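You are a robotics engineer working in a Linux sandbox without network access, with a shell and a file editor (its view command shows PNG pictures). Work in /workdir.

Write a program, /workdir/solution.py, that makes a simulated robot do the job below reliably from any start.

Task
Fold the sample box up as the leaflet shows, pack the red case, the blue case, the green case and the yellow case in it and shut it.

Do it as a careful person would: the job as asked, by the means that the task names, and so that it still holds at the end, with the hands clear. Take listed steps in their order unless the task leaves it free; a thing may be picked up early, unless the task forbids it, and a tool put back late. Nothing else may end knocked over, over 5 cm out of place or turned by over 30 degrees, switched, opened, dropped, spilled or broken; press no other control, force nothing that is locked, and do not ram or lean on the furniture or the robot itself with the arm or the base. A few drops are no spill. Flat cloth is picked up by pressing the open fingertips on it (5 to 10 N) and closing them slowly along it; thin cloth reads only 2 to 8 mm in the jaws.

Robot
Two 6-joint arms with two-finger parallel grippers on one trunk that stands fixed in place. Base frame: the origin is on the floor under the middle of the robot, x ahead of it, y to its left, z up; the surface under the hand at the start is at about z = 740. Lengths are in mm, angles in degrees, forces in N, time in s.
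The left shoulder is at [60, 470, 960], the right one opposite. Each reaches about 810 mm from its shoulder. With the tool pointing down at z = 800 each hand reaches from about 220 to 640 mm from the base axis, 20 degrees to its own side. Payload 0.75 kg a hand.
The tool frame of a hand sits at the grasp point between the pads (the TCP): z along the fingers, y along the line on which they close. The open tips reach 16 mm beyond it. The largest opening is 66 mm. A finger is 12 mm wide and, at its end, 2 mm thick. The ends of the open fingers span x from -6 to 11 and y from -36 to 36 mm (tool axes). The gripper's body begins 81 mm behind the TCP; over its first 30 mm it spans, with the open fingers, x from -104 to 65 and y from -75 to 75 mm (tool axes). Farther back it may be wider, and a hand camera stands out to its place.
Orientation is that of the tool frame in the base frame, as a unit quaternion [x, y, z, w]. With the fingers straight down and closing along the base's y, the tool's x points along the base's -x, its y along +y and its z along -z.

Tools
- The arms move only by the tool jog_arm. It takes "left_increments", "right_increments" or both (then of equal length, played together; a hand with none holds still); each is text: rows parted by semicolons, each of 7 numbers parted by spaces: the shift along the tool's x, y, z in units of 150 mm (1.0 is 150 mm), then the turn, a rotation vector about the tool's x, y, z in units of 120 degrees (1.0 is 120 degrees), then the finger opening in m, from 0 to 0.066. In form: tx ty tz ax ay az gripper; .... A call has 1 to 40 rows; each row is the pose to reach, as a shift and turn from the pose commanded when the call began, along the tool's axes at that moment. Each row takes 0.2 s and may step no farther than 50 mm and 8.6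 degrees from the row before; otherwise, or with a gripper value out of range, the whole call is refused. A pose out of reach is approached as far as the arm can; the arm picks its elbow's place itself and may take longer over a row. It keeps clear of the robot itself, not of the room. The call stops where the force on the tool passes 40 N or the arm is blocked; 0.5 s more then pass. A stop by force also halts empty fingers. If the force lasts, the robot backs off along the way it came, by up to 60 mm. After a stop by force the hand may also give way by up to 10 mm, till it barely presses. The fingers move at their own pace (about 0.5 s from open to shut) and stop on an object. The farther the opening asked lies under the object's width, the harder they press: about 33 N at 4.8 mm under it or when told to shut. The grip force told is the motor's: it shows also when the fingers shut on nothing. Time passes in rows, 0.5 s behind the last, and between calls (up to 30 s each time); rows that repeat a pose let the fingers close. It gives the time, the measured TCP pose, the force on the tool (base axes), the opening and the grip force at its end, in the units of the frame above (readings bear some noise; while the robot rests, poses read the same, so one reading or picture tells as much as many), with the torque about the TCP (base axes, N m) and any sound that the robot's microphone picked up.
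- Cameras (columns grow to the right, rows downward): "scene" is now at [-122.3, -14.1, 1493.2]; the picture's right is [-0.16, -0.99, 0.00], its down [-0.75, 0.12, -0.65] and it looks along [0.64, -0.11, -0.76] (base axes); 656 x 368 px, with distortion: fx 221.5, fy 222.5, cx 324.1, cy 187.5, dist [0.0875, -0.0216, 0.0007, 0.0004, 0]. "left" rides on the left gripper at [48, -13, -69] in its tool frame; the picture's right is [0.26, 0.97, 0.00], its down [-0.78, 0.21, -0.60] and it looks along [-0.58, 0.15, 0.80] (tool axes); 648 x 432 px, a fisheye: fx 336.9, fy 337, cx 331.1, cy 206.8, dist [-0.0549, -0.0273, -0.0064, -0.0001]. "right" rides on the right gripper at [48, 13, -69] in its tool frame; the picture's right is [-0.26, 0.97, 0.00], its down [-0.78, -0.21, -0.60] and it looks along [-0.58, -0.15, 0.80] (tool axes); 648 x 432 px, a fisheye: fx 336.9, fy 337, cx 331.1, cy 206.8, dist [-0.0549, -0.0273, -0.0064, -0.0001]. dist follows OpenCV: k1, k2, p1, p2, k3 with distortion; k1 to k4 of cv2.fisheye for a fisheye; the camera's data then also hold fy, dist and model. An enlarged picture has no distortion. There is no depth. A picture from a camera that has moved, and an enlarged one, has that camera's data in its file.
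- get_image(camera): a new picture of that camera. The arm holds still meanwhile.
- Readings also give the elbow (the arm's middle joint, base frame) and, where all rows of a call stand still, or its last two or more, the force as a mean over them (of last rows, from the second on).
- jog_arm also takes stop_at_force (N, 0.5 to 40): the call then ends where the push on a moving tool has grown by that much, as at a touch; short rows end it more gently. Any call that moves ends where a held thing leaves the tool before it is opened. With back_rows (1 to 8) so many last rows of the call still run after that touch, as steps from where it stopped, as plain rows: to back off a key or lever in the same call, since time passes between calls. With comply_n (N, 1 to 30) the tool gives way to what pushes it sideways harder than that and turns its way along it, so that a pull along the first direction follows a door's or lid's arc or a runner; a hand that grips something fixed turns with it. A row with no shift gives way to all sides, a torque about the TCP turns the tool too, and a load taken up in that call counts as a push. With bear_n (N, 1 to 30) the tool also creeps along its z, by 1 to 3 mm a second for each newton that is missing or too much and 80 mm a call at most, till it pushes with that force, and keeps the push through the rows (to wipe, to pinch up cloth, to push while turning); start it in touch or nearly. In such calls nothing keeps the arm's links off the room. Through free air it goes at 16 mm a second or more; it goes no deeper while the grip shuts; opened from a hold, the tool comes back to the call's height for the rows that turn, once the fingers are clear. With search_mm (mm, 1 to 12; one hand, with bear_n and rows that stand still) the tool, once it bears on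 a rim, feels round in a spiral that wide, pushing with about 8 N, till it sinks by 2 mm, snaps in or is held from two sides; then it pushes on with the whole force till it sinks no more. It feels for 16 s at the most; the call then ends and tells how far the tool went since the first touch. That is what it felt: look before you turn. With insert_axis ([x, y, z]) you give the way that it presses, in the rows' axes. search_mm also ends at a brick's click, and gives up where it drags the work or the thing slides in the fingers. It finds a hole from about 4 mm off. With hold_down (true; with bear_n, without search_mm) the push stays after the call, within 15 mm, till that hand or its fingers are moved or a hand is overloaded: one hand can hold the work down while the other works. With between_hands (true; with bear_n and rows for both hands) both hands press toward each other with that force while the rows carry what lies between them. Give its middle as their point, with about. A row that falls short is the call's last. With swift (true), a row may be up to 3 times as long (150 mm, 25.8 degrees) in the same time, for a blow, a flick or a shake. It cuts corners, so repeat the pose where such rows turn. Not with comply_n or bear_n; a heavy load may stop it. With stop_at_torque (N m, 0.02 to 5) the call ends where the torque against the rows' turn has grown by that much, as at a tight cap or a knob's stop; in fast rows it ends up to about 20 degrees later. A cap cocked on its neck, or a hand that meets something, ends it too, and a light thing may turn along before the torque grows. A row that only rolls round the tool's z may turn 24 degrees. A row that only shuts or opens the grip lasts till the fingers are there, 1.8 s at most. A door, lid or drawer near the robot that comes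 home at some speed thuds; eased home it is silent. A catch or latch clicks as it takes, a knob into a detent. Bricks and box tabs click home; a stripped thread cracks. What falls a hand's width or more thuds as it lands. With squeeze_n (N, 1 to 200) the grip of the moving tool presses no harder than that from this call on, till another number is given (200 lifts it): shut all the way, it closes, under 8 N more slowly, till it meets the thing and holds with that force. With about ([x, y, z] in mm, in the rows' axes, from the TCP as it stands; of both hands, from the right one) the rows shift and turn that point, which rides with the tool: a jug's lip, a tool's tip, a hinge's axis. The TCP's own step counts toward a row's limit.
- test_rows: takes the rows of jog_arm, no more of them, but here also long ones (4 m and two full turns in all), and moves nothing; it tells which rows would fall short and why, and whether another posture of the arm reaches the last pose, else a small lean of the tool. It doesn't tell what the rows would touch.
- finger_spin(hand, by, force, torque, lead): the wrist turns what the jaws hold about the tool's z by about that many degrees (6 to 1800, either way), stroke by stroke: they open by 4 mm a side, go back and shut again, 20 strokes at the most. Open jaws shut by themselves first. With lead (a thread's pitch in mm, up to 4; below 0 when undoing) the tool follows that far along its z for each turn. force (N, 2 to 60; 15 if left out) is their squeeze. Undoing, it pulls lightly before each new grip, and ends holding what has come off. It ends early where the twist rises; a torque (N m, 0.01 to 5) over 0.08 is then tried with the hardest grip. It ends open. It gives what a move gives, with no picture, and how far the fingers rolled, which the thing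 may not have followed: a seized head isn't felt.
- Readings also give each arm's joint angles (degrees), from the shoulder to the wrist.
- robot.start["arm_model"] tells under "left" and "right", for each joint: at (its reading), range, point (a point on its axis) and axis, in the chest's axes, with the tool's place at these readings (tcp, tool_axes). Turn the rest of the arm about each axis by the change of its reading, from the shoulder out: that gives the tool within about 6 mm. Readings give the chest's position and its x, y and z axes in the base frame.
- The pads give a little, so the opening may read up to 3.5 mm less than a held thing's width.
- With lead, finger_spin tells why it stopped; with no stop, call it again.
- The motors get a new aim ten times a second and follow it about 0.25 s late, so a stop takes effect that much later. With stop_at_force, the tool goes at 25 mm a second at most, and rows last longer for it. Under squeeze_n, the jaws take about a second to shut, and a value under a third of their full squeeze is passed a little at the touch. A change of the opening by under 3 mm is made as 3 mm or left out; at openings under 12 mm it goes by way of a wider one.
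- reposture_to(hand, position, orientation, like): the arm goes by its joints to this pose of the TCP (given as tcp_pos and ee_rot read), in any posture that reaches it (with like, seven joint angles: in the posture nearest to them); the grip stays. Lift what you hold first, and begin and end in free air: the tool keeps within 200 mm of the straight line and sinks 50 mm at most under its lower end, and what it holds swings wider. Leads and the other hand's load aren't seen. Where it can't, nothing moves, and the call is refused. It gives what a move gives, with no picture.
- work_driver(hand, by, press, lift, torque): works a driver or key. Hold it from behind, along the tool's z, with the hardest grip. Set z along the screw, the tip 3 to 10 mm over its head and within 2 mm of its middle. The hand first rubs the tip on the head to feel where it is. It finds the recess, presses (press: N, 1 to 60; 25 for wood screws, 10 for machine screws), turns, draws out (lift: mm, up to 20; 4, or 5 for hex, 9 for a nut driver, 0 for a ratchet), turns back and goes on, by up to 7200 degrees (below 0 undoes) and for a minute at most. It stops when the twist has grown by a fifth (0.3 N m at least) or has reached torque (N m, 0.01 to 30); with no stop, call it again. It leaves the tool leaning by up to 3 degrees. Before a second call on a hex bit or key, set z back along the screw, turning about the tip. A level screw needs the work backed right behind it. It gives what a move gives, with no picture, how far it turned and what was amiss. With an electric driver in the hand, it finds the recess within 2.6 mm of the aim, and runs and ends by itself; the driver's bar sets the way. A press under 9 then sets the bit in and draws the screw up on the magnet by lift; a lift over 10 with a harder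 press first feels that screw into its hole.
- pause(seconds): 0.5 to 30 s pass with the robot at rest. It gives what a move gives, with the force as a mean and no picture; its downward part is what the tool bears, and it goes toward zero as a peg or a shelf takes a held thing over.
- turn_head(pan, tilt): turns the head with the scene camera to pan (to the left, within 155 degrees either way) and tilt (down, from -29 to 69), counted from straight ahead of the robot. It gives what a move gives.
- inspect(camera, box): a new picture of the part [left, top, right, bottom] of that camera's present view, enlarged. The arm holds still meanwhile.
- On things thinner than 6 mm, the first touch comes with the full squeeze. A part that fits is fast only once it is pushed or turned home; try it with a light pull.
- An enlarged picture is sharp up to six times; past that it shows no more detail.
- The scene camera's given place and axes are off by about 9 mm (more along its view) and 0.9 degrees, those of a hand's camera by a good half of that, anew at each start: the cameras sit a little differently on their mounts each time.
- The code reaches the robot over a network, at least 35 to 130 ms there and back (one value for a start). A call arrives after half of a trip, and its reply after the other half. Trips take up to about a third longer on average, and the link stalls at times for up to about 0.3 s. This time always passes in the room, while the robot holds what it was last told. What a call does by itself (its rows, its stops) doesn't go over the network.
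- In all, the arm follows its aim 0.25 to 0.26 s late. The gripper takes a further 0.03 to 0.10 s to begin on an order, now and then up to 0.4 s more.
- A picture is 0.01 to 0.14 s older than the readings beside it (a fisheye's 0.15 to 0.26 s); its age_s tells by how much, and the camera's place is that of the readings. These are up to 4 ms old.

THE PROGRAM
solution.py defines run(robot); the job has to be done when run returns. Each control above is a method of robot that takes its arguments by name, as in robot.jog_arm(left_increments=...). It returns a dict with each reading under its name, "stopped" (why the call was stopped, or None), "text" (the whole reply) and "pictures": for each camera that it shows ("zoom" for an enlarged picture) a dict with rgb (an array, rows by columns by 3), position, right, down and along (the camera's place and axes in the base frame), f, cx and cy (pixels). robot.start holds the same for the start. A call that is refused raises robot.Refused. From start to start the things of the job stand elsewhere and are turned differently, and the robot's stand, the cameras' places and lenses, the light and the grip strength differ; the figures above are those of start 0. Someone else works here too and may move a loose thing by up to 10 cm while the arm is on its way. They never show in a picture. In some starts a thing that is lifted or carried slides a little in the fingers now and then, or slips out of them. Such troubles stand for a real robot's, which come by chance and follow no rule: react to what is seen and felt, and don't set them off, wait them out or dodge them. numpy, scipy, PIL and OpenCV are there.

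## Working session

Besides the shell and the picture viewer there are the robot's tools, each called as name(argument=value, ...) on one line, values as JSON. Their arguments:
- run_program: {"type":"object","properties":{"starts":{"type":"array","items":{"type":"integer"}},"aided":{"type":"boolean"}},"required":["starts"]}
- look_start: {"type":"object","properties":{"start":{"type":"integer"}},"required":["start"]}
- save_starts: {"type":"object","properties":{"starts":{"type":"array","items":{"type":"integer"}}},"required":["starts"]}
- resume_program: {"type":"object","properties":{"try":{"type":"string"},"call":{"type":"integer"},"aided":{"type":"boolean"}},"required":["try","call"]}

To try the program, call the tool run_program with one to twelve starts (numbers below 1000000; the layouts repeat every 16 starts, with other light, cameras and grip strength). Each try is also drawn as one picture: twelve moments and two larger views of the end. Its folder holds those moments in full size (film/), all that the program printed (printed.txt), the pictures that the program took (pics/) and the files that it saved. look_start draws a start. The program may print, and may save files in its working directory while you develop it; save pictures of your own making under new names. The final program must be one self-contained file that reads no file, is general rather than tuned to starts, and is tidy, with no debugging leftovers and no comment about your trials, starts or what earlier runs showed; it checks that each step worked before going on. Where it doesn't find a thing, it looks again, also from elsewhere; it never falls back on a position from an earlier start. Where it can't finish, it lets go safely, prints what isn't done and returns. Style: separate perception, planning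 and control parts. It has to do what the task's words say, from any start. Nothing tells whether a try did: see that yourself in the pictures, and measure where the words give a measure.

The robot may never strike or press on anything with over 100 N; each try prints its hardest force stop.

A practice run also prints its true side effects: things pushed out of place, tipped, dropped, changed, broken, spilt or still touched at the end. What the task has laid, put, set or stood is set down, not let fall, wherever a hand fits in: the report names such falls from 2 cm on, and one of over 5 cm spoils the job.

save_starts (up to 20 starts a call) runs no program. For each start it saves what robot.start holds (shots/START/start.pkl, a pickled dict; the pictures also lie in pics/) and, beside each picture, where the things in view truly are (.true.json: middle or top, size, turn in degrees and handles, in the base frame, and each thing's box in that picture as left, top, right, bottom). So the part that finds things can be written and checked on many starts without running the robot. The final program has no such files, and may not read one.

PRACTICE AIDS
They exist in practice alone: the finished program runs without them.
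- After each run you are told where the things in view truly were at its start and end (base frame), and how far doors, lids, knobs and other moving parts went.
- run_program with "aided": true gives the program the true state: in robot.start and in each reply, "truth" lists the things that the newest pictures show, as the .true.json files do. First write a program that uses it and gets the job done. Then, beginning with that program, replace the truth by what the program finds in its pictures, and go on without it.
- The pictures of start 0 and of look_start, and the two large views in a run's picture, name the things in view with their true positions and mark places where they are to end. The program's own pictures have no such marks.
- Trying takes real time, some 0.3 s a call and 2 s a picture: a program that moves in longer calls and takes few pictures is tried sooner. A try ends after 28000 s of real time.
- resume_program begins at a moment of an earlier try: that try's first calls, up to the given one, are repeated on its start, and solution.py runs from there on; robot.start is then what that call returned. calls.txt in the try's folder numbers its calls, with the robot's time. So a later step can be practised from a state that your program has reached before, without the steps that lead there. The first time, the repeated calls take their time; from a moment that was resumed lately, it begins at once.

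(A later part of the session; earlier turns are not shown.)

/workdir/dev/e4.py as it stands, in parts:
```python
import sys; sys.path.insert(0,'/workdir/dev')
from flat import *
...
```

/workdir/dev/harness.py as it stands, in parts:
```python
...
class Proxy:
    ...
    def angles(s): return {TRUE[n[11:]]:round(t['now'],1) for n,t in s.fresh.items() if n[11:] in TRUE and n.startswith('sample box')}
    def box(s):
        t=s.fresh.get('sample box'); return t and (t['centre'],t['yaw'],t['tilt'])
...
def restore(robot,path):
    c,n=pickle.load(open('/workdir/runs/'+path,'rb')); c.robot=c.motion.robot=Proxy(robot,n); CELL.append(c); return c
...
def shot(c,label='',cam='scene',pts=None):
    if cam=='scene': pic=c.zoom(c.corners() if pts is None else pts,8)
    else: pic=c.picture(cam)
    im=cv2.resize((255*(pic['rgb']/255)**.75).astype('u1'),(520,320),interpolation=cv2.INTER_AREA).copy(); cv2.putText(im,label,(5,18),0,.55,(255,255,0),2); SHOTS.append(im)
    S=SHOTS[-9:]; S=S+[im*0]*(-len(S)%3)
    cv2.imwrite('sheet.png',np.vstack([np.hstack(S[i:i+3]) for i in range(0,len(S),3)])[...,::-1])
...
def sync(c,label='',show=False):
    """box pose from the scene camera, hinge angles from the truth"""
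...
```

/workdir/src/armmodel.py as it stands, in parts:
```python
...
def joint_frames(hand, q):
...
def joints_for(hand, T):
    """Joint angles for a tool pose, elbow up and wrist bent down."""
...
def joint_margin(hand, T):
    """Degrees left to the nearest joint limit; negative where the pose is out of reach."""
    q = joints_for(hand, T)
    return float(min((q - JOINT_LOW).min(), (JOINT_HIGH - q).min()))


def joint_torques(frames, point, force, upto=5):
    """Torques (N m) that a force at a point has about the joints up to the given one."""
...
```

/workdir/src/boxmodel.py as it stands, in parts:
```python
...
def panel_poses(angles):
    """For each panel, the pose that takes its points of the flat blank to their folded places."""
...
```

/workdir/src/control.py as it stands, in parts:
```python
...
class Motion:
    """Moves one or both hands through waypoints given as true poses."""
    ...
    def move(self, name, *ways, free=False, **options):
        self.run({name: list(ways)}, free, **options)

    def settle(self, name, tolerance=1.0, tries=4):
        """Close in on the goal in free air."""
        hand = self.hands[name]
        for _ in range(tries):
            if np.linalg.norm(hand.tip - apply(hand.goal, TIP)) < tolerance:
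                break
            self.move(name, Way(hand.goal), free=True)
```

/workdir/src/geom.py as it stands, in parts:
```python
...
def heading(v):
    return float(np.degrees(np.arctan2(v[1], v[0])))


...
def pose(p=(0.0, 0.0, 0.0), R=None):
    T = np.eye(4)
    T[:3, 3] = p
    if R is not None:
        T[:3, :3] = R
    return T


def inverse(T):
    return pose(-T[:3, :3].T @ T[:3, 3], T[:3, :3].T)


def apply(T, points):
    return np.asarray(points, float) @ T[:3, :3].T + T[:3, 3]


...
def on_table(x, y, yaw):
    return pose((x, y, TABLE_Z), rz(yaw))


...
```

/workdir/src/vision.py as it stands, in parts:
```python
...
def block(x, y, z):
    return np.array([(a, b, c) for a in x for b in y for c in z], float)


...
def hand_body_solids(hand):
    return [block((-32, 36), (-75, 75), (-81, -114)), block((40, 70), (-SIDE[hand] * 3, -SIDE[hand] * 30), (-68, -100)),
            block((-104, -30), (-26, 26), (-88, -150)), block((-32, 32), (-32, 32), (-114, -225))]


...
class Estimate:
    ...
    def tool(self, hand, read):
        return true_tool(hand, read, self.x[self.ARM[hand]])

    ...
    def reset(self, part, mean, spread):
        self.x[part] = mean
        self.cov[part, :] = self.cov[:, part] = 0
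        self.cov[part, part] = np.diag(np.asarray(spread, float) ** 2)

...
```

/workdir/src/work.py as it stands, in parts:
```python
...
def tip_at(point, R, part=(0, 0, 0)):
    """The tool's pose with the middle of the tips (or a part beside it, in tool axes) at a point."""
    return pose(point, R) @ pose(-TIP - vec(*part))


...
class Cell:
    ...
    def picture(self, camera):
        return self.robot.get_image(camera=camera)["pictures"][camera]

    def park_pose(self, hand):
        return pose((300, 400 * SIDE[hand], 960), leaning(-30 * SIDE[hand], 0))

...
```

```bash
cd /workdir; cat > src/plan.py <<'EOF'
from work import *


def edge_points(solid, step=14.0):
    """Points along the edges of a solid made by block()."""
    points = []
    for i in range(8):
        for j in (i | 1, i | 2, i | 4):
            if j != i:
                count = int(np.linalg.norm(solid[j] - solid[i]) / step) + 2
                points.append(np.linspace(solid[i], solid[j], count))
    return np.unique(np.vstack(points).round(3), axis=0)


BODY_POINTS = {h: np.vstack([edge_points(s) for s in hand_body_solids(h)]) for h in SIDE}


def finger_points(opening, sides=(1, -1), step=1.0):
    """Points along the long edges of the fingers."""
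    z = np.arange(16, -81, -step)
    table = np.array([(at, *x, *y) for at, x, y in FINGER_SECTIONS])[::-1]
    x0, x1, y0, y1 = (np.interp(z, table[:, 0], table[:, k]) for k in range(1, 5))
    return np.vstack([np.c_[x, s * (opening / 2 + y), z] for s in sides for x in (x0, x1) for y in (y0, y1)])


def hand_points(hand, opening):
    return np.vstack([BODY_POINTS[hand], finger_points(opening, step=12.0)])


def plate_clearance(hand, T, opening):
    p = apply(T, hand_points(hand, opening))
    return np.maximum(p[:, 0] - PLATE_X, p[:, 2] - PLATE_Z).min()


def hands_clearance(left, right):
    """Least distance between the two hands, each given as (pose, opening)."""
    a, b = (apply(T, hand_points(h, w)) for h, (T, w) in zip(SIDE, (left, right)))
    return np.sqrt(((a[:, None] - b[None]) ** 2).sum(-1).min())


def crease_frame(hinge, along, angles=None):
    """In the box frame: origin on the crease, x across it to the flap lying flat, z to the inner face."""
    parent, at, axis, _ = PANELS[hinge]
    out = np.cross(UP, axis)
    return panel_poses(angles or {})[parent] @ pose(at + np.abs(axis) * along, np.stack([out, -axis, UP], 1))


def straddle(inner, tilt, opening, flip):
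    """The tool in a crease frame with one fingertip at inner and the other farther out, raised by tilt."""
    across = vec(cos(tilt), 0, sin(tilt))
    z = vec(sin(tilt), 0, -cos(tilt))
    return tip_at(vec(*inner) + across * opening / 2, np.stack([np.cross(flip * across, z), flip * across, z], 1))


def against(R, points, width, angle, radius, depth=0.0, span=(-99, 99), y=0.0):
    """The tool in a crease frame, with axes R, so that its points touch the back of a flap at this angle,
    the first of the points at this radius."""
    F = ry(-angle)
    local = (points - points[0]) @ (F.T @ R).T + (radius, y, 0)
    under = (local[:, 0] < width) & (local[:, 1] > span[0]) & (local[:, 1] < span[1])
    lift = -CARD / 2 - local[under, 2].max() + depth
    return pose(F @ (radius, y, lift), R) @ pose(-points[0])
EOF
cat > dev/p1.py <<'EOF'
import sys; sys.path.insert(0,'/workdir/src')
from plan import *
np.set_printoptions(precision=1, suppress=True, linewidth=170)
print(crease_frame('side+',-20),crease_frame('front',10),crease_frame('front ear+',20,{'side+':90}),sep='\n')
for yaw in (-30,-15,0,15,30):
  print('yaw',yaw)
  for y in range(60,-140,-25):
    row=''
    for x in range(300,460,15):
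        B=on_table(x,y,yaw); s=''
        for hinge in ('side+','side-'):
            ok=''
            for h in SIDE:
              v=-45 if h=='right' else 45
              C=B@crease_frame(hinge,v)
              for f in (1,-1):
                Ts=[(C@straddle((-9,0,1.4),t,w,f),w) for t,w in ((-3,62),(15,52),(38,50))]
                if all(joint_margin(h,T)>2 and plate_clearance(h,T,w)>4 for T,w in Ts): ok+=h[0]; break
            s+=ok.ljust(2,'.')
        row+=s+' '
    print('%4d'%y,row)
EOF
python3 dev/p1.py
```

```text
[[  1.    0.    0.   91.5]
 [  0.    1.    0.  -20. ]
 [  0.    0.    1.    1.4]
 [  0.    0.    0.    1. ]]
[[  0.    1.    0.   10. ]
 [ -1.    0.    0.  -76.6]
 [  0.    0.    1.    1.4]
 [  0.    0.    0.    1. ]]
[[  0.    0.   -1.   91.5]
 [ -1.    0.    0.  -73.3]
 [  0.    1.    0.  -70.1]
 [  0.    0.    0.    1. ]]
yaw -30
  60 lr.. lr.. r... r.l. r.l. ..l. ..l. ..l. ..l. ..l. .... 
  35 r... r... r... r.l. r.l. r.l. r.lr ..lr .... .... .... 
  10 r... r... r... r.l. r.l. r.l. r.lr r.r. ..r. ..r. .... 
 -15 r... r... r... r.l. r.l. r... r.r. r.r. r.r. r.r. ..r. 
 -40 r... r... r... r... r... r... r.r. r.r. r.r. r.r. r.r. 
 -65 r... r... r... r... r... r... r.r. r.r. r.r. r.r. r.r. 
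 -90 r... r... r... r... r... r... r.r. r.r. r.r. r.r. r.r. 
-115 r... r... r... r... r... r... r.r. r.r. r.r. r.r. r.r. 
yaw -15
  60 lr.. lr.. l... l... .... ..l. ..l. ..l. ..l. ..l. ..l. 
  35 lr.. lr.. lr.. r... .... ..l. ..lr ..l. ..l. ..l. .... 
  10 lr.. r... r... r... r... ..l. ..lr ..lr ..r. .... .... 
 -15 r... r... r... r... r... r.l. r.r. ..r. ..r. ..r. ..r. 
 -40 r... r... r... r... r... r... r.r. r.r. ..r. ..r. ..r. 
 -65 r... r... r... r... r... r... r.r. r.r. r.r. ..r. ..r. 
 -90 r... r... r... r... r... r... r.r. r.r. r.r. r.r. r.r. 
-115 r... r... r... r... r... r... r.r. r.r. r.r. r.r. r.r. 
yaw 0
  60 l... l... l... l... l... l.l. l.l. ..l. ..l. ..l. ..l. 
  35 l... l... l... l... l... ..lr ..l. ..l. ..l. ..l. ..l. 
  10 lr.. lr.. l... l... .... ..lr ..lr ..lr ..l. ..l. .... 
 -15 lr.. lr.. r... r... .... ..lr ..lr ..lr ..r. ..r. .... 
 -40 r... r... r... r... r... r.lr ..r. ..r. ..r. ..r. ..r. 
 -65 r... r... r... r... r... r.r. r.r. ..r. ..r. ..r. ..r. 
 -90 r... r... r... r... r... r.r. r.r. r.r. ..r. ..r. ..r. 
-115 r... r... r... r... r... r.r. r.r. r.r. r.r. ..r. ..r. 
yaw 15
  60 l... l... l... l... l... l... l.l. l.l. l.l. ..l. ..l. 
  35 l... l... l... l... l... l... l.l. l.l. ..l. ..l. ..l. 
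  10 l... l... l... l... l... l.r. l.lr ..l. ..l. ..l. ..l. 
 -15 lr.. l... l... l... l... ..r. ..lr ..lr ..l. .... .... 
 -40 lr.. lr.. lr.. l... .... ..r. ..r. ..r. ..r. ..r. .... 
 -65 lr.. r... r... r... r... ..r. ..r. ..r. ..r. ..r. ..r. 
 -90 r... r... r... r... r... r.r. ..r. ..r. ..r. ..r. ..r. 
-115 r... r... r... r... r... r.r. r.r. ..r. ..r. ..r. ..r. 
yaw 30
  60 l... l... l... l... l... l... l.l. l.l. l.l. l.l. l.l. 
  35 l... l... l... l... l... l... l.l. l.l. l.l. l.l. l.l. 
  10 l... l... l... l.r. l.r. l... l.l. l.l. l.l. l.l. ..l. 
 -15 l... l... l... l.r. l.r. l.r. l.lr l.l. ..l. ..l. .... 
 -40 lr.. l... l... l.r. l.r. l.r. l.lr ..lr ..r. .... .... 
 -65 lr.. lr.. lr.. l.r. l.r. ..r. ..r. ..r. ..r. ..r. .... 
 -90 lr.. lr.. r... r.r. ..r. ..r. ..r. ..r. ..r. ..r. ..r. 
-115 r... r... r... r.r. r.r. ..r. ..r. ..r. ..r. ..r. ..r. 
```

```bash
cd /workdir; sed -i 's/^from work import \*/from plan import */' dev/harness.py; cat > solution.py <<'EOF'
import sys; sys.path.insert(0,'/workdir/dev')
from harness import *
@guarded
def run(robot):
    c=restore(robot,'008_start10/cp_cal.pkl'); m=c.motion; B=c.estimate.box
    h='left'; H=c.hands[h]
    G=tip_at((0,50,CARD),rz(0)@HAND_DOWN@rz(0))
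    G=min((tip_at((0,50,CARD),rz(a)@HAND_DOWN) for a in (0,90,180,270)),key=lambda G:abs(joints_for(h,B@G)[5]))
    print(joints_for(h,B@G))
    up=lambda z: pose((0,0,z))
    m.move(h,Way(up(60)@B@G,66,pace=40),Way(up(8)@B@G),free=True); m.settle(h)
    def rep(l):
        T=H.tool@inverse(G); print(l,'hand says',T[:3,3],heading(T[:3,0]),'true',c.robot.box(),'F',H.felt)
    rep('above')
    x=c.estimate.x[c.estimate.BOX].copy()
    for F,pace,d in ((22,5,(0,30,0)),(22,5,(0,0,-11)),(22,15,(0,0,-11)),(22,15,(-30,0,0)),(10,15,(30,0,0)),(10,5,(0,-30,0)),(32,10,(10,30,0))):
        m.move(h,Way(on_table(*x)@G,force=(0,0,-F),pace=4,rest=1)); 
        x=x+d
        m.move(h,Way(on_table(*x)@G,force=(0,0,-F),pace=pace)); rep(str((F,pace,d)))
    m.move(h,Way(up(40)@on_table(*x)@G)); rep('off')
    m.move(h,Way(c.park_pose(h),pace=40),free=True)
    c.estimate.x[c.estimate.BOX]=x
    sync(c,'',True)
EOF
```

```text
(no output)
```

resume_program(try="008_start10", call=29, aided=true)

```text
start 10: the program ran to its end; ended at 74 s after 22 calls; force stops 0; side effects: none; picture: runs/026_start10/film.png
truly, at the start (base frame, mm): sample box middle [357.0, -25.0, 741.0], turned -8.0 degrees; red case middle [339.0, -344.0, 749.0], turned -161.0 degrees; sample box inside top [357.0, -24.0, 743.0], turned -8.0 degrees; blue case middle [377.0, -268.0, 749.0], turned 156.0 degrees; green case middle [276.0, 315.0, 749.0], turned 180.0 degrees; yellow case middle [474.0, 343.0, 749.0], turned -114.0 degrees; sample box inner wall middle [337.0, -174.0, 741.0], turned to 0.0 degrees (shut 90.0, open 0.0); sample box wall top middle [340.0, -149.0, 741.0], turned to -0.0 degrees (shut 90.0, open 0.0); sample box front wall middle [343.0, -124.0,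 741.0], turned to -0.0 degrees (shut 90.0, open 0.0); sample box right front ear middle [456.0, -141.0, 741.0], turned to -0.0 degrees (shut 90.0, open 0.0); sample box lid middle [383.0, 166.0, 741.0], turned to 0.0 degrees (shut 90.0, open 0.0); sample box left front ear middle [230.0, -111.0, 741.0], turned to -0.0 degrees (shut 90.0, open 0.0); sample box right side middle [470.0, -41.0, 741.0], turned to 0.0 degrees (shut 90.0, open 0.0); sample box lid flap middle [395.0, 255.0, 741.0], turned to 0.0 degrees (shut 90.0, open 0.0); sample box left lid wing middle [280.0, 183.0, 741.0], turned to 0.0 degrees (shut 90.0, open 0.0); sample box back wall middle [370.0, 73.0, 741.0], turned to -0.0 degrees (shut 90.0, open 0.0)
truly, at the end (base frame, mm): sample box middle [374.0, -23.0, 741.0], turned -11.0 degrees; red case middle [339.0, -344.0, 749.0], turned -161.0 degrees; sample box inside top [374.0, -22.0, 743.0], turned -11.0 degrees; blue case middle [377.0, -268.0, 749.0], turned 156.0 degrees; green case middle [276.0, 315.0, 749.0], turned 180.0 degrees; yellow case middle [474.0, 343.0, 749.0], turned -114.0 degrees; sample box lid flap middle [427.0, 254.0, 741.0], turned to 0.0 degrees (shut 90.0, open 0.0); sample box left lid wing middle [309.0, 189.0, 742.0], turned to 0.1 degrees (shut 90.0, open 0.0); sample box inner wall middle [345.0, -171.0, 742.0], turned to 0.0 degrees (shut 90.0, open 0.0); sample box lid middle [410.0, 166.0, 742.0], turned to -0.0 degrees (shut 90.0, open 0.0); sample box wall top middle [350.0, -146.0, 742.0], turned to 0.0 degrees (shut 90.0, open 0.0); sample box front wall middle [355.0, -121.0, 742.0], turned to 0.1 degrees (shut 90.0, open 0.0); sample box left back ear middle [280.0, 95.0, 742.0], turned to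 0.8 degrees (shut 90.0, open 0.0); sample box left front ear middle [242.0, -102.0, 742.0], turned to 0.0 degrees (shut 90.0, open 0.0); sample box right front ear middle [466.0, -145.0, 742.0], turned to 0.3 degrees (shut 90.0, open 0.0); sample box right lid wing middle [513.0, 149.0, 742.0], turned to 0.1 degrees (shut 90.0, open 0.0)
truly, parts that move: sample box inner wall turns from 90 (shut) to 0 (open) degrees: 0 at the start, 0 to 0 on the way, 0 at the end; sample box wall top turns from 90 (shut) to 0 (open) degrees: -0 at the start, -0 to -0 on the way, 0 at the end; sample box front wall turns from 90 (shut) to 0 (open) degrees: -0 at the start, -0 to 0.4 on the way, 0.1 at the end; sample box right front ear turns from 90 (shut) to 0 (open) degrees: -0 at the start, -0 to 0.3 on the way, 0.3 at the end; sample box lid turns from 90 (shut) to 0 (open) degrees: 0 at the start, -0.3 to 0 on the way, -0 at the end; sample box left front ear turns from 90 (shut) to 0 (open) degrees: -0 at the start, -0 to -0 on the way, 0 at the end; sample box right side turns from 90 (shut) to 0 (open) degrees: 0 at the start, 0 to 0.3 on the way, 0.3 at the end; sample box lid flap turns from 90 (shut) to 0 (open) degrees: 0 at the start, 0 to 0 on the way, 0 at the end
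```

```bash
cd /workdir; cat $(ls -d runs/*/ | tail -1)out.txt
```

```text
[-55.6  52.8  63.9   0.   63.3  42.1]
above hand says [360.5 -24.6 747.3] -7.63 true ([357.0, -25.0, 741.0], -8.0, 0) F [-0.9  2.1  0.2]
(22, 5, (0, 30, 0)) hand says [354.3   1.4 739.4] -7.85 true ([352.0, -3.0, 741.0], -8.0, 0) F [ 1.5 -5.3  7.8]
(22, 5, (0, 0, -11)) hand says [353.6   5.4 738.8] -18.77 true ([358.0, -7.0, 741.0], -9.0, 0) F [-8.4  6.3 19.6]
(22, 15, (0, 0, -11)) hand says [356.7   6.8 739.1] -29.41 true ([366.0, -14.0, 741.0], -10.0, 0) F [-6.4  6.6 19.8]
(22, 15, (-30, 0, 0)) hand says [339.9  12.2 739. ] -28.7 true ([353.0, -10.0, 741.0], -10.0, 0) F [ 5.5 -1.9  9. ]
(10, 15, (30, 0, 0)) hand says [352.8   2.1 739.2] -30.39 true ([365.0, -21.0, 741.0], -10.0, 0) F [-4.   2.5  7.8]
(10, 5, (0, -30, 0)) hand says [367.1 -18.5 738.6] -28.81 true ([378.0, -40.0, 741.0], -10.0, 0) F [-2.1  5.5  9.6]
(32, 10, (10, 30, 0)) hand says [359.4  -2.7 739.8] -30.42 true ([373.0, -27.0, 741.0], -11.0, 0) F [ 1.  -6.8 12.7]
off hand says [374.    7.3 780.3] -29.49 true ([374.0, -23.0, 741.0], -11.0, 0) F [ 0.9 -0.6 -1.3]
sync  26 399 [361.2   5.3 -26.8] ([374.0, -23.0, 741.0], -11.0, 0) {'back ear-': 1}
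CHECKPOINT end call 51
```

```bash
cd /workdir; cat >> dev/harness.py <<'EOF'
def cheat(c):
    b=c.robot.truth['sample box']; c.estimate.reset(c.estimate.BOX,(b['centre'][0]+4,b['centre'][1]+1,b['yaw']),(3,3,1))
EOF
cat > solution.py <<'EOF'
import sys; sys.path.insert(0,'/workdir/dev')
from harness import *
def stuck(I,t,hgt,width):
    a=vec(cos(t),sin(t)); o=vec(I,1.4)+hgt*vec(-sin(t),cos(t))
    s=-o@a+np.sqrt((o@a)**2-o@o+width**2)
    return s-0.088*hgt, heading(o+s*a)
@guarded
def run(robot):
    c=restore(robot,'026_start10/cp_end.pkl'); m=c.motion
    c.picture('scene'); cheat(c)
    for hinge,h,v in (('side+','right',-45),('side-','left',45)):
        B=sync(c); H=c.hands[h]; C=B@crease_frame(hinge,v); W=45.1
        flip=min((1,-1),key=lambda f:abs(joints_for(h,C@straddle((-9,0,1.4),15,52,f))[5]))
        S=lambda I,t,w,dz=0: pose((0,0,dz))@C@straddle((I,0,1.4),t,w,flip)
        def rep(l):
            T=inverse(C)@H.tool; w=H.width
            print(l,'in',apply(T,TIP-flip*vec(0,w/2,0)),'out',apply(T,TIP+flip*vec(0,w/2,0)),'F',C[:3,:3].T@H.felt,'w',w,m.reply[h+'_grasp_force'],c.robot.angles().get(hinge),c.robot.box())
        I=-12
        print([round(joint_margin(h,S(I,t,55))) for t in (-3,20,45)])
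        m.move(h,Way(S(I,-3,63,60),63,pace=40),Way(S(I,-3,63,8)),free=True); m.settle(h); rep('above')
        F=(0,0,-28)
        m.move(h,Way(S(I,-3,63),force=F,pace=4,rest=1)); rep('down')
        m.move(h,Way(S(I,-3,57),36,force=F,pace=1,rest=4),squeeze_n=12); rep('shut')
        for t in (12,25,38):
            m.move(h,Way(S(I,t,stuck(I,t,0,W)[0]),force=F,pace=5)); rep('t%d'%t)
        m.move(h,Way(S(I,20,64),66,force=(0,0,-5),pace=8),Way(S(I,-3,64,8))); rep('off')
        a=c.robot.angles()[hinge]; I=W*cos(a)+4-66; hgt=W*sin(a)
        m.move(h,Way(S(I,-3,66,8)),free=True); m.settle(h)
        m.move(h,Way(S(I,-3,66),force=F,pace=4,rest=1)); rep('down')
        for t in (5,20,32,42):
            w,th=stuck(I,t,hgt,W)
            m.move(h,Way(S(I,t,w),w-12,force=F,pace=5,rest=2),squeeze_n=12); rep('t%d w%d th%d'%(t,w,th))
        for w in (36,28,20,14):
            m.move(h,Way(S(I,42,w),w-4,force=F,pace=2,rest=2),squeeze_n=20); rep('w%d'%w)
        shot(c,hinge)
        m.move(h,Way(S(I,42,50),55,force=(0,0,-5),pace=6),Way(S(I,10,55,60))); rep('off')
        m.move(h,Way(c.park_pose(h),pace=40),free=True)
EOF
```

```text
(no output)
```

resume_program(try="026_start10", call=51, aided=true)

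```text
start 10: the program ran to its end; ended at 167 s after 53 calls; force stops 0; side effects: none; picture: runs/027_start10/film.png
truly, at the start (base frame, mm): sample box middle [357.0, -25.0, 741.0], turned -8.0 degrees; red case middle [339.0, -344.0, 749.0], turned -161.0 degrees; sample box inside top [357.0, -24.0, 743.0], turned -8.0 degrees; blue case middle [377.0, -268.0, 749.0], turned 156.0 degrees; green case middle [276.0, 315.0, 749.0], turned 180.0 degrees; yellow case middle [474.0, 343.0, 749.0], turned -114.0 degrees; sample box inner wall middle [337.0, -174.0, 741.0], turned to 0.0 degrees (shut 90.0, open 0.0); sample box wall top middle [340.0, -149.0, 741.0], turned to -0.0 degrees (shut 90.0, open 0.0); sample box front wall middle [343.0, -124.0, 741.0], turned to -0.0 degrees (shut 90.0, open 0.0); sample box right front ear middle [456.0, -141.0, 741.0], turned to -0.0 degrees (shut 90.0, open 0.0); sample box lid middle [383.0, 166.0, 741.0], turned to 0.0 degrees (shut 90.0, open 0.0); sample box left front ear middle [230.0, -111.0, 741.0], turned to -0.0 degrees (shut 90.0, open 0.0); sample box right side middle [470.0, -41.0, 741.0], turned to 0.0 degrees (shut 90.0, open 0.0); sample box lid flap middle [395.0, 255.0, 741.0], turned to 0.0 degrees (shut 90.0, open 0.0); sample box left lid wing middle [280.0, 183.0, 741.0], turned to 0.0 degrees (shut 90.0, open 0.0); sample box back wall middle [370.0, 73.0, 741.0], turned to -0.0 degrees (shut 90.0, open 0.0)
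truly, at the end (base frame, mm): sample box middle [381.0, -30.0, 742.0], turned -11.0 degrees; red case middle [339.0, -344.0, 749.0], turned -161.0 degrees; sample box inside top [381.0, -28.0, 743.0], turned -11.0 degrees; blue case middle [377.0, -268.0, 749.0], turned 156.0 degrees; green case middle [276.0, 315.0, 749.0], turned 180.0 degrees; yellow case middle [474.0, 343.0, 749.0], turned -114.0 degrees; sample box lid flap middle [434.0, 248.0, 741.0], turned to 0.0 degrees (shut 90.0, open 0.0); sample box left lid wing middle [316.0, 183.0, 742.0], turned to 0.0 degrees (shut 90.0, open 0.0); sample box inner wall middle [352.0, -178.0, 742.0], turned to -0.0 degrees (shut 90.0, open 0.0); sample box wall top middle [357.0, -153.0, 742.0], turned to -0.0 degrees (shut 90.0, open 0.0); sample box lid middle [417.0, 160.0, 742.0], turned to -0.0 degrees (shut 90.0, open 0.0); sample box front wall middle [362.0, -127.0, 742.0], turned to 0.4 degrees (shut 90.0, open 0.0); sample box left front ear middle [253.0, -109.0, 753.0], turned to -0.0 degrees (shut 90.0, open 0.0); sample box right front ear middle [473.0, -151.0, 742.0], turned to 0.3 degrees (shut 90.0, open 0.0); sample box left back ear middle [291.0, 88.0, 753.0], turned to 0.7 degrees (shut 90.0, open 0.0); sample box right lid wing middle [520.0, 143.0, 742.0], turned to 0.1 degrees (shut 90.0, open 0.0)
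truly, parts that move: sample box inner wall turns from 90 (shut) to 0 (open) degrees: 0 at the start, 0 to 0 on the way, -0 at the end; sample box wall top turns from 90 (shut) to 0 (open) degrees: -0 at the start, -0 to -0 on the way, -0 at the end; sample box front wall turns from 90 (shut) to 0 (open) degrees: -0 at the start, -0 to 0.4 on the way, 0.4 at the end; sample box right front ear turns from 90 (shut) to 0 (open) degrees: -0 at the start, -0 to 0.3 on the way, 0.3 at the end; sample box lid turns from 90 (shut) to 0 (open) degrees: 0 at the start, -0.4 to 0 on the way, -0 at the end; sample box left front ear turns from 90 (shut) to 0 (open) degrees: -0 at the start, -0 to -0 on the way, -0 at the end; sample box right side turns from 90 (shut) to 0 (open) degrees: 0 at the start, 0 to 0.8 on the way, 0.8 at the end; sample box lid flap turns from 90 (shut) to 0 (open) degrees: 0 at the start, 0 to 0 on the way, 0 at the end
```

```bash
cd /workdir; cat $(ls -d runs/*/ | tail -1)out.txt
```

```text
sync  444 452 [377.8 -22.2 -10.8] ([374.0, -23.0, 741.0], -11.0, 0) {'back ear-': 1}
[6, 17, 18]
above in [-12.4  -0.9   9.9] out [50.6 -1.1  6.5] F [0.1 0.9 0.6] w 63.0 0.1 0.3 ([374.0, -23.0, 741.0], -11.0, 0)
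down in [-12.8  -3.1   2.3] out [49.1 -3.2 -1.5] F [ -6.7 -11.3  23.4] w 62.0 0.1 0.3 ([374.0, -23.0, 741.0], -11.0, 0)
shut in [-4.5 -3.4  1.3] out [43.1 -3.8 -1.1] F [ 1.3 -0.9  9.7] w 47.6 9.7 0.5 ([374.0, -24.0, 741.0], -11.0, 0)
t12 in [-3.4 -5.6  1.4] out [31.2 -5.7  8.5] F [ 1.4  0.8 10.5] w 35.4 0.0 0.6 ([372.0, -23.0, 742.0], -12.0, 0)
t25 in [-3.8 -5.7  2.1] out [28.3 -5.8 16.5] F [ 1.5  1.7 11.3] w 35.2 0.1 0.6 ([372.0, -23.0, 742.0], -12.0, 0)
t38 in [-3.7 -5.7  2.5] out [23.5 -5.7 23.3] F [ 0.1 -2.1 18.6] w 34.2 0.0 0.6 ([372.0, -23.0, 742.0], -12.0, 0)
off in [-11.   -2.7   8.8] out [55.  -3.   5.4] F [-1.6 -2.9  0.3] w 66.0 0.1 0.6 ([368.0, -21.0, 742.0], -12.0, 0)
down in [-16.1  -2.9   2.4] out [48.4 -3.1 -1.3] F [-5.9 -8.  26. ] w 64.6 0.1 0.6 ([368.0, -21.0, 742.0], -12.0, 0)
t5 w61 th9 in [-10.7  -3.2   1.5] out [40.4 -3.4  5.7] F [ 3.   2.8 12.4] w 51.2 0.1 0.6 ([369.0, -22.0, 741.0], -12.0, 0)
t20 w59 th29 in [-10.7  -3.2   1.9] out [33.8 -3.3 17.8] F [ 2.4  2.5 10.6] w 47.2 0.1 0.6 ([369.0, -22.0, 741.0], -12.0, 0)
t32 w57 th45 in [-11.3  -3.5   2.2] out [28.8 -3.8 26.7] F [3.2 1.8 8.3] w 47.0 0.0 0.6 ([368.0, -22.0, 741.0], -12.0, 0)
t42 w54 th58 in [-10.7  -3.8   2.5] out [20.9 -3.8 30.5] F [ 0.4 -0.8 19. ] w 42.2 0.1 0.6 ([369.0, -22.0, 742.0], -12.0, 0)
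w36 in [-10.   -4.1   2.6] out [12.2 -4.2 22.5] F [ 1.2 -1.9 22.2] w 29.8 0.2 0.6 ([369.0, -22.0, 742.0], -12.0, 0)
w28 in [-9.7 -4.   2.7] out [ 8.3 -4.1 19.1] F [ 0.6  0.  23.8] w 24.4 0.0 0.6 ([369.0, -22.0, 742.0], -12.0, 0)
w20 in [-9.4 -4.   2.7] out [ 0.7 -4.  11.8] F [ 1.1  0.6 20.3] w 13.6 0.0 0.6 ([370.0, -22.0, 742.0], -12.0, 0)
w14 in [-9.  -4.   2.6] out [-2.9 -4.   8. ] F [ 1.6 -0.3 20.4] w 8.2 0.0 0.6 ([370.0, -22.0, 742.0], -12.0, 0)
off in [-15.1  -1.7  61.9] out [39.5 -1.6 71.6] F [-1.5 -2.2  0.8] w 55.4 0.1 0.8 ([366.0, -20.0, 742.0], -13.0, 0)
sync  424 435 [370.3 -18.7 -12.5] ([366.0, -20.0, 742.0], -13.0, 0) {'side+': 1, 'back ear-': 1}
[27, 17, -4]
above in [-11.3   0.5   8.9] out [51.6  0.4  5.5] F [ 0.5 -1.1 -0.3] w 63.0 0.3 0.4 ([366.0, -20.0, 742.0], -13.0, 0)
down in [-10.3  -2.1   0.9] out [52.7 -2.2 -1.8] F [ 3.4 -4.6 27.2] w 63.0 0.1 0.4 ([366.0, -20.0, 741.0], -13.0, 0)
shut in [-8.8 -1.9  0.7] out [46.2 -2.3 -1.9] F [ 6.1 -5.1 23.7] w 55.0 10.0 0.4 ([364.0, -20.0, 741.0], -13.0, 0)
t12 in [-8.5 -2.1  0.8] out [44.2 -2.3 12.2] F [ 6.3 -5.8 22.9] w 54.0 9.8 18.9 ([364.0, -20.0, 741.0], -13.0, 0)
t25 in [-8.9 -2.1  0.9] out [38.5 -2.2 23.3] F [ 7.2 -7.4 24. ] w 52.4 9.3 35.0 ([365.0, -20.0, 741.0], -12.0, 0)
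t38 in [-7.2 -0.3  1.3] out [30.4 -0.5 31.1] F [ 9.2 -8.  24.8] w 48.0 7.9 48.8 ([367.0, -22.0, 741.0], -12.0, 0)
off in [-13.    1.    9.6] out [52.5  1.1  6.2] F [-1.8  2.1 -0.7] w 65.6 0.1 20.8 ([373.0, -24.0, 741.0], -11.0, 0)
down in [-17.2  -2.6   1. ] out [48.4 -2.5 -2. ] F [-0.5 -2.  25.6] w 65.6 0.1 20.8 ([373.0, -24.0, 741.0], -11.0, 0)
t5 w59 th30 in [-15.6  -2.8   0.8] out [35.6 -2.8  5.8] F [ 3.4 -4.2 21. ] w 51.4 9.4 23.7 ([372.0, -24.0, 741.0], -12.0, 0)
t20 w54 th52 in [-15.9  -2.8   0.9] out [30.1 -2.9 18.3] F [ 5.4 -6.9 23.1] w 49.2 9.7 42.6 ([373.0, -25.0, 741.0], -11.0, 0)
t32 w50 th69 in [-14.8  -1.2   1. ] out [23.3 -1.5 25.7] F [ 5.2 -4.3 21. ] w 45.4 7.9 56.2 ([375.0, -26.0, 741.0], -11.0, 0)
t42 w45 th84 in [-11.3   1.7   1.5] out [19.2  1.6 28.2] F [ 8.  -6.4 22.2] w 40.6 8.3 60.1 ([378.0, -29.0, 741.0], -10.0, 0)
w36 in [-10.6   2.    1.6] out [19.2  1.8 27.7] F [ 7.5 -4.9 23.5] w 39.6 17.4 59.3 ([378.0, -29.0, 741.0], -10.0, 0)
w28 in [-11.    2.4   1.7] out [18.8  2.1 27.8] F [ 6.8 -2.6 25.2] w 39.6 17.7 59.2 ([379.0, -30.0, 741.0], -10.0, 0)
w20 in [-11.2   2.6   1.7] out [18.6  2.4 27.8] F [ 6.  -3.3 25.1] w 39.6 17.8 59.2 ([379.0, -30.0, 741.0], -10.0, 0)
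w14 in [-11.6   2.8   1.6] out [18.2  2.6 27.7] F [ 7.6 -4.4 25.6] w 39.6 17.4 59.1 ([379.0, -30.0, 741.0], -10.0, 0)
off in [-8.3 -2.6 69.3] out [45.6 -2.8 77.1] F [-2.8  1.7 -0.7] w 54.4 0.1 31.0 ([381.0, -30.0, 742.0], -11.0, 0)
CHECKPOINT end call 104
```

```bash
cd /workdir; cat >> dev/harness.py <<'EOF'
SERVO=[]
_take=Motion.take
def take(self,reply):
    _take(self,reply)
    for n,h in self.hands.items():
        if h.command is not None and not reply.get('stopped'): SERVO.append((n,h.command.copy(),h.read.copy(),h.felt.copy(),vec(*reply[n+'_moment']),vec(*reply[n+'_joint angles'])))
    pickle.dump(SERVO,open('servo.pkl','wb'))
    return reply
Motion.take=take
EOF
cat > solution.py <<'EOF'
import sys; sys.path.insert(0,'/workdir/dev')
from harness import *
@guarded
def run(robot):
    c=restore(robot,'026_start10/cp_end.pkl'); m=c.motion
    c.picture('scene')
    for hinge,h,v,W in (('side+','right',-45,45.1),('top','right',0,48.8),('side-','left',45,45.1),('wing-','left',205,37.5),('flap','left',0,36)):
      H=c.hands[h]; first=True
      for sq,t0,pace in ((8,-3,2),(14,-3,2),(24,-3,2),(14,-3,6),(14,-1.7,2),(14,-1.7,6)):
        cheat(c); C=c.estimate.box@crease_frame(hinge,v); I=W+6-63
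        flip=min((1,-1),key=lambda f:abs(joints_for(h,C@straddle((-9,0,1.4),15,52,f))[5]))
        S=lambda t,w,dz=0: pose((0,0,dz))@C@straddle((I,0,1.4),t,w,flip)
        def rep():
            T=inverse(C)@H.tool; w=H.width
            return 'in%s out%s Fz%.0f g%.0f'%(apply(T,TIP-flip*vec(0,w/2,0))[::2],apply(T,TIP+flip*vec(0,w/2,0))[::2],H.felt[2],m.reply[h+'_grasp_force'])
        if first: m.move(h,Way(S(t0,63,60),63,pace=40)); first=False
        m.move(h,Way(S(t0,63,8),63),free=True); m.settle(h)
        F=(0,0,-28)
        m.move(h,Way(S(t0,63),force=F,pace=4,rest=1))
        m.move(h,Way(S(t0,57),42,force=F,pace=1,rest=3),squeeze_n=sq); a=rep()
        m.move(h,Way(S(4,57),force=F,pace=pace)); A=c.robot.angles()
        print(hinge,sq,t0,pace,a,'|',rep(),A.get(hinge),A.get('inner') if hinge=='top' else '',c.robot.box())
        m.move(h,Way(S(4,64),66,force=(0,0,-5),pace=8,rest=1),Way(S(-3,64,10)))
      m.move(h,Way(S(-3,64,70)),Way(c.park_pose(h),pace=40),free=True)
EOF
```

```text
(no output)
```

resume_program(try="026_start10", call=51, aided=true)

```text
start 10: the program ran to its end; ended at 412 s after 247 calls; force stops 0; side effects: none; picture: runs/028_start10/film.png
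truly, at the start (base frame, mm): sample box middle [357.0, -25.0, 741.0], turned -8.0 degrees; red case middle [339.0, -344.0, 749.0], turned -161.0 degrees; sample box inside top [357.0, -24.0, 743.0], turned -8.0 degrees; blue case middle [377.0, -268.0, 749.0], turned 156.0 degrees; green case middle [276.0, 315.0, 749.0], turned 180.0 degrees; yellow case middle [474.0, 343.0, 749.0], turned -114.0 degrees; sample box inner wall middle [337.0, -174.0, 741.0], turned to 0.0 degrees (shut 90.0, open 0.0); sample box wall top middle [340.0, -149.0, 741.0], turned to -0.0 degrees (shut 90.0, open 0.0); sample box front wall middle [343.0, -124.0, 741.0], turned to -0.0 degrees (shut 90.0, open 0.0); sample box right front ear middle [456.0, -141.0, 741.0], turned to -0.0 degrees (shut 90.0, open 0.0); sample box lid middle [383.0, 166.0, 741.0], turned to 0.0 degrees (shut 90.0, open 0.0); sample box left front ear middle [230.0, -111.0, 741.0], turned to -0.0 degrees (shut 90.0, open 0.0); sample box right side middle [470.0, -41.0, 741.0], turned to 0.0 degrees (shut 90.0, open 0.0); sample box lid flap middle [395.0, 255.0, 741.0], turned to 0.0 degrees (shut 90.0, open 0.0); sample box left lid wing middle [280.0, 183.0, 741.0], turned to 0.0 degrees (shut 90.0, open 0.0); sample box back wall middle [370.0, 73.0, 741.0], turned to -0.0 degrees (shut 90.0, open 0.0)
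truly, at the end (base frame, mm): sample box middle [354.0, 16.0, 742.0], turned -16.0 degrees; red case middle [339.0, -344.0, 749.0], turned -161.0 degrees; sample box inside top [355.0, 17.0, 743.0], turned -16.0 degrees; blue case middle [377.0, -268.0, 749.0], turned 156.0 degrees; green case middle [276.0, 315.0, 749.0], turned 180.0 degrees; yellow case middle [474.0, 343.0, 749.0], turned -114.0 degrees; sample box left lid wing middle [310.0, 233.0, 742.0], turned to 0.0 degrees (shut 90.0, open 0.0); sample box lid flap middle [434.0, 287.0, 742.0], turned to 0.0 degrees (shut 90.0, open 0.0); sample box lid middle [409.0, 201.0, 741.0], turned to 0.0 degrees (shut 90.0, open 0.0); sample box left back ear middle [273.0, 143.0, 742.0], turned to 0.6 degrees (shut 90.0, open 0.0); sample box inner wall middle [312.0, -129.0, 742.0], turned to 0.9 degrees (shut 90.0, open 0.0); sample box back wall middle [382.0, 111.0, 742.0], turned to -0.0 degrees (shut 90.0, open 0.0); sample box wall top middle [319.0, -104.0, 742.0], turned to 0.8 degrees (shut 90.0, open 0.0); sample box right lid wing middle [510.0, 174.0, 742.0], turned to 0.2 degrees (shut 90.0, open 0.0); sample box right front ear middle [435.0, -114.0, 742.0], turned to 0.4 degrees (shut 90.0, open 0.0); sample box front wall middle [326.0, -80.0, 742.0], turned to -0.0 degrees (shut 90.0, open 0.0)
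truly, parts that move: sample box inner wall turns from 90 (shut) to 0 (open) degrees: 0 at the start, 0 to 4.8 on the way, 0.9 at the end; sample box wall top turns from 90 (shut) to 0 (open) degrees: -0 at the start, -0 to 5.5 on the way, 0.8 at the end; sample box front wall turns from 90 (shut) to 0 (open) degrees: -0 at the start, -0.2 to 0.1 on the way, -0 at the end; sample box right front ear turns from 90 (shut) to 0 (open) degrees: -0 at the start, -0 to 0.4 on the way, 0.4 at the end; sample box lid turns from 90 (shut) to 0 (open) degrees: 0 at the start, 0 to 0 on the way, 0 at the end; sample box left front ear turns from 90 (shut) to 0 (open) degrees: -0 at the start, -0 to 0.1 on the way, 0.1 at the end; sample box right side turns from 90 (shut) to 0 (open) degrees: 0 at the start, 0 to 7.8 on the way, 0.2 at the end; sample box lid flap turns from 90 (shut) to 0 (open) degrees: 0 at the start, 0 to 0 on the way, 0 at the end
```

```bash
cd /workdir; cat $(ls -d runs/*/ | tail -1)out.txt
```

```text
side+ 8 -3 2 in[-5.5  1.5] out[44.4 -0.9] Fz10 g6 | in[-5.5  1.4] out[44.2  4.8] Fz11 g5 7.8  ([375.0, -24.0, 741.0], -11.0, 0)
side+ 14 -3 2 in[-1.   1.1] out[42.6 -0.9] Fz11 g6 | in[-1.1  1.4] out[42.   4.2] Fz10 g5 7.0  ([371.0, -22.0, 741.0], -12.0, 0)
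side+ 24 -3 2 in[-0.9  1.2] out[43.4 -0.8] Fz11 g10 | in[-1.1  1.3] out[42.9  4.4] Fz11 g8 7.5  ([365.0, -18.0, 741.0], -13.0, 0)
side+ 14 -3 6 in[-1.9  1.2] out[43.4 -1.2] Fz12 g10 | in[-1.9  1.3] out[43.2  4.2] Fz10 g10 7.1  ([360.0, -15.0, 741.0], -15.0, 0)
side+ 14 -1.7 2 in[-1.2  1.2] out[42.4 -0.1] Fz10 g7 | in[-1.3  1.2] out[42.2  4. ] Fz12 g6 6.6  ([354.0, -11.0, 741.0], -16.0, 0)
side+ 14 -1.7 6 in[-6.8  1.2] out[43.4 -0.3] Fz13 g12 | in[-6.8  1.3] out[43.   4.7] Fz12 g13 7.4  ([349.0, -8.0, 741.0], -17.0, 0)
top 8 -3 2 in[-4.  1.] out[50.6 -1.2] Fz23 g5 | in[-3.9  0.8] out[49.9  5. ] Fz23 g8 4.8 4.1 ([346.0, -7.0, 741.0], -17.0, 0)
top 14 -3 2 in[-3.7  1. ] out[51.5 -1.1] Fz22 g11 | in[-3.7  0.8] out[50.9  4.9] Fz23 g12 5.3 4.6 ([347.0, -5.0, 741.0], -17.0, 0)
top 24 -3 2 in[-0.6  1. ] out[52.7 -0.9] Fz25 g20 | in[-0.5  0.8] out[52.4  5. ] Fz24 g19 5.2 4.6 ([347.0, -4.0, 742.0], -17.0, 0)
top 14 -3 6 in[-2.1  0.8] out[51.5 -1.2] Fz23 g12 | in[-2.3  0.7] out[50.8  5. ] Fz24 g12 5.5 4.8 ([349.0, 2.0, 741.0], -17.0, 0)
top 14 -1.7 2 in[-5.3  0.8] out[50.1 -0.2] Fz22 g11 | in[-5.3  0.8] out[49.5  5. ] Fz21 g12 5.2 4.7 ([351.0, 8.0, 742.0], -16.0, 0)
top 14 -1.7 6 in[-2.8  0.8] out[49.6 -0.2] Fz22 g12 | in[-2.9  1. ] out[48.9  5.1] Fz20 g13 4.5 3.9 ([353.0, 11.0, 742.0], -16.0, 0)
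side- 8 -3 2 in[-6.5 10.2] out[35.7  7.9] Fz0 g0 | in[-7.2 11.2] out[35.  13.6] Fz0 g0 0.4  ([354.0, 16.0, 742.0], -16.0, 0)
side- 14 -3 2 in[-8.  14.1] out[33.1 11.5] Fz0 g0 | in[-8.7 15.4] out[32.4 17.6] Fz1 g0 0.4  ([354.0, 16.0, 742.0], -16.0, 0)
side- 24 -3 2 in[-8.2 14.1] out[33.9 11.7] Fz1 g0 | in[-9.4 14.7] out[32.7 17.1] Fz1 g0 0.4  ([354.0, 16.0, 742.0], -16.0, 0)
side- 14 -3 6 in[-9.3 13.1] out[33.8 10.3] Fz0 g0 | in[-10.3  15.1] out[32.8 17.3] Fz1 g0 0.4  ([354.0, 16.0, 742.0], -16.0, 0)
side- 14 -1.7 2 in[-9.2 14.3] out[32.4 12.4] Fz0 g0 | in[-10.4  15.2] out[31.2 17.1] Fz2 g0 0.4  ([354.0, 16.0, 742.0], -16.0, 0)
side- 14 -1.7 6 in[-9.8 14.6] out[31.8 12.7] Fz0 g0 | in[-10.7  14.9] out[30.9 17.1] Fz1 g0 0.4  ([354.0, 16.0, 742.0], -16.0, 0)
wing- 8 -3 2 in[-15.7  11.5] out[27.1  9. ] Fz0 g0 | in[-16.9  13. ] out[25.8 15.4] Fz0 g0 0.0  ([354.0, 16.0, 742.0], -16.0, 0)
wing- 14 -3 2 in[-15.1  12. ] out[26.5  9.7] Fz0 g0 | in[-15.9  13.3] out[25.6 15.8] Fz1 g0 0.0  ([354.0, 16.0, 742.0], -16.0, 0)
wing- 24 -3 2 in[-15.2  12.2] out[26.3  9.9] Fz0 g0 | in[-16.6  13.4] out[24.9 15.7] Fz0 g0 0.0  ([354.0, 16.0, 742.0], -16.0, 0)
wing- 14 -3 6 in[-15.1  12.3] out[25.8 10. ] Fz-0 g0 | in[-16.6  13.6] out[24.3 15.9] Fz-0 g0 0.0  ([354.0, 16.0, 742.0], -16.0, 0)
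wing- 14 -1.7 2 in[-15.9  12.3] out[25.3 10.6] Fz2 g0 | in[-16.6  13.5] out[24.5 15.8] Fz1 g0 0.0  ([354.0, 16.0, 742.0], -16.0, 0)
wing- 14 -1.7 6 in[-15.6  11.8] out[27.6 10.3] Fz0 g0 | in[-17.   12.8] out[26.1 15.3] Fz1 g0 0.0  ([354.0, 16.0, 742.0], -16.0, 0)
flap 8 -3 2 in[-27.1   8.8] out[14.7  4.9] Fz0 g0 | in[-26.4   9.3] out[15.6 10.6] Fz-0 g0 0.0  ([354.0, 16.0, 742.0], -16.0, 0)
flap 14 -3 2 in[-24.5   8. ] out[16.9  4.3] Fz1 g0 | in[-24.4   9.1] out[17.2 10.3] Fz1 g0 0.0  ([354.0, 16.0, 742.0], -16.0, 0)
flap 24 -3 2 in[-23.8   8.3] out[17.8  4.4] Fz0 g0 | in[-24.    9.4] out[17.8 10.6] Fz1 g0 0.0  ([354.0, 16.0, 742.0], -16.0, 0)
flap 14 -3 6 in[-23.    7.1] out[18.8  3.2] Fz0 g0 | in[-24.7   8.8] out[17.3 10. ] Fz1 g0 0.0  ([354.0, 16.0, 742.0], -16.0, 0)
flap 14 -1.7 2 in[-23.4   8.3] out[17.7  5.5] Fz2 g0 | in[-22.7   9. ] out[18.5 10.2] Fz-1 g0 0.0  ([354.0, 16.0, 742.0], -16.0, 0)
flap 14 -1.7 6 in[-23.9   8.3] out[19.2  5.2] Fz1 g0 | in[-24.7   9.3] out[18.5 10.5] Fz1 g0 0.0  ([354.0, 16.0, 742.0], -16.0, 0)
CHECKPOINT end call 298
```

```bash
cd /workdir; cat > dev/s1.py <<'EOF'
import sys,pickle; sys.path.insert(0,'/workdir/src')
from plan import *
np.set_printoptions(precision=3, suppress=True, linewidth=170)
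D=[d for d in pickle.load(open('runs/028_start10/servo.pkl','rb')) if d[0]=='right'][:100]
rows=[]
for n,cmd,read,F,M,q7 in D:
    q=joints_for(n,read); qc=joints_for(n,cmd); fr=joint_frames(n,q)
    tq=joint_torques(fr,read[:3,3],F)+np.array([M@fr[j][:3,JOINT_AXIS[j]] for j in range(6)])
    g=sum(joint_torques(fr, apply(fr[k], at), (0, 0, -9.81 * m), k) for k, at, m in LINK_MASSES)
    rows.append((qc-q,tq,g))
dq,tq,g=map(np.array,zip(*rows))
for j in range(6):
    A=np.c_[tq[:,j],g[:,j],np.ones(len(g))]
    s=np.linalg.lstsq(A,dq[:,j],rcond=None)[0]
    print(j,s,'rms',np.std(A@s-dq[:,j]).round(3),'range',tq[:,j].min().round(2),tq[:,j].max().round(2),g[:,j].min().round(2),g[:,j].max().round(2))
print(D[0][5],joints_for('right',D[0][2]))
EOF
python3 dev/s1.py
```

```text
0 [-0.676  0.     0.006] rms 0.331 range -1.73 0.46 0.0 0.0
1 [-0.254 -0.105 -0.363] rms 0.581 range -14.98 0.83 2.47 9.03
2 [-0.313 -0.132 -0.111] rms 0.322 range -6.23 1.2 2.28 3.41
3 [-0.187 -5.119  0.024] rms 0.163 range -0.66 0.34 -0.02 0.05
4 [-0.233 -3.332 -0.118] rms 0.323 range -1.29 2.53 -0.07 0.02
5 [-1.241  0.    -0.021] rms 0.322 range -0.24 0.33 -0.0 0.0
[ 41.9  56.4   0.   45.3   1.3  81.7 -37.8] [ 41.907  56.297  45.368   1.292  81.731 -37.678]
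```

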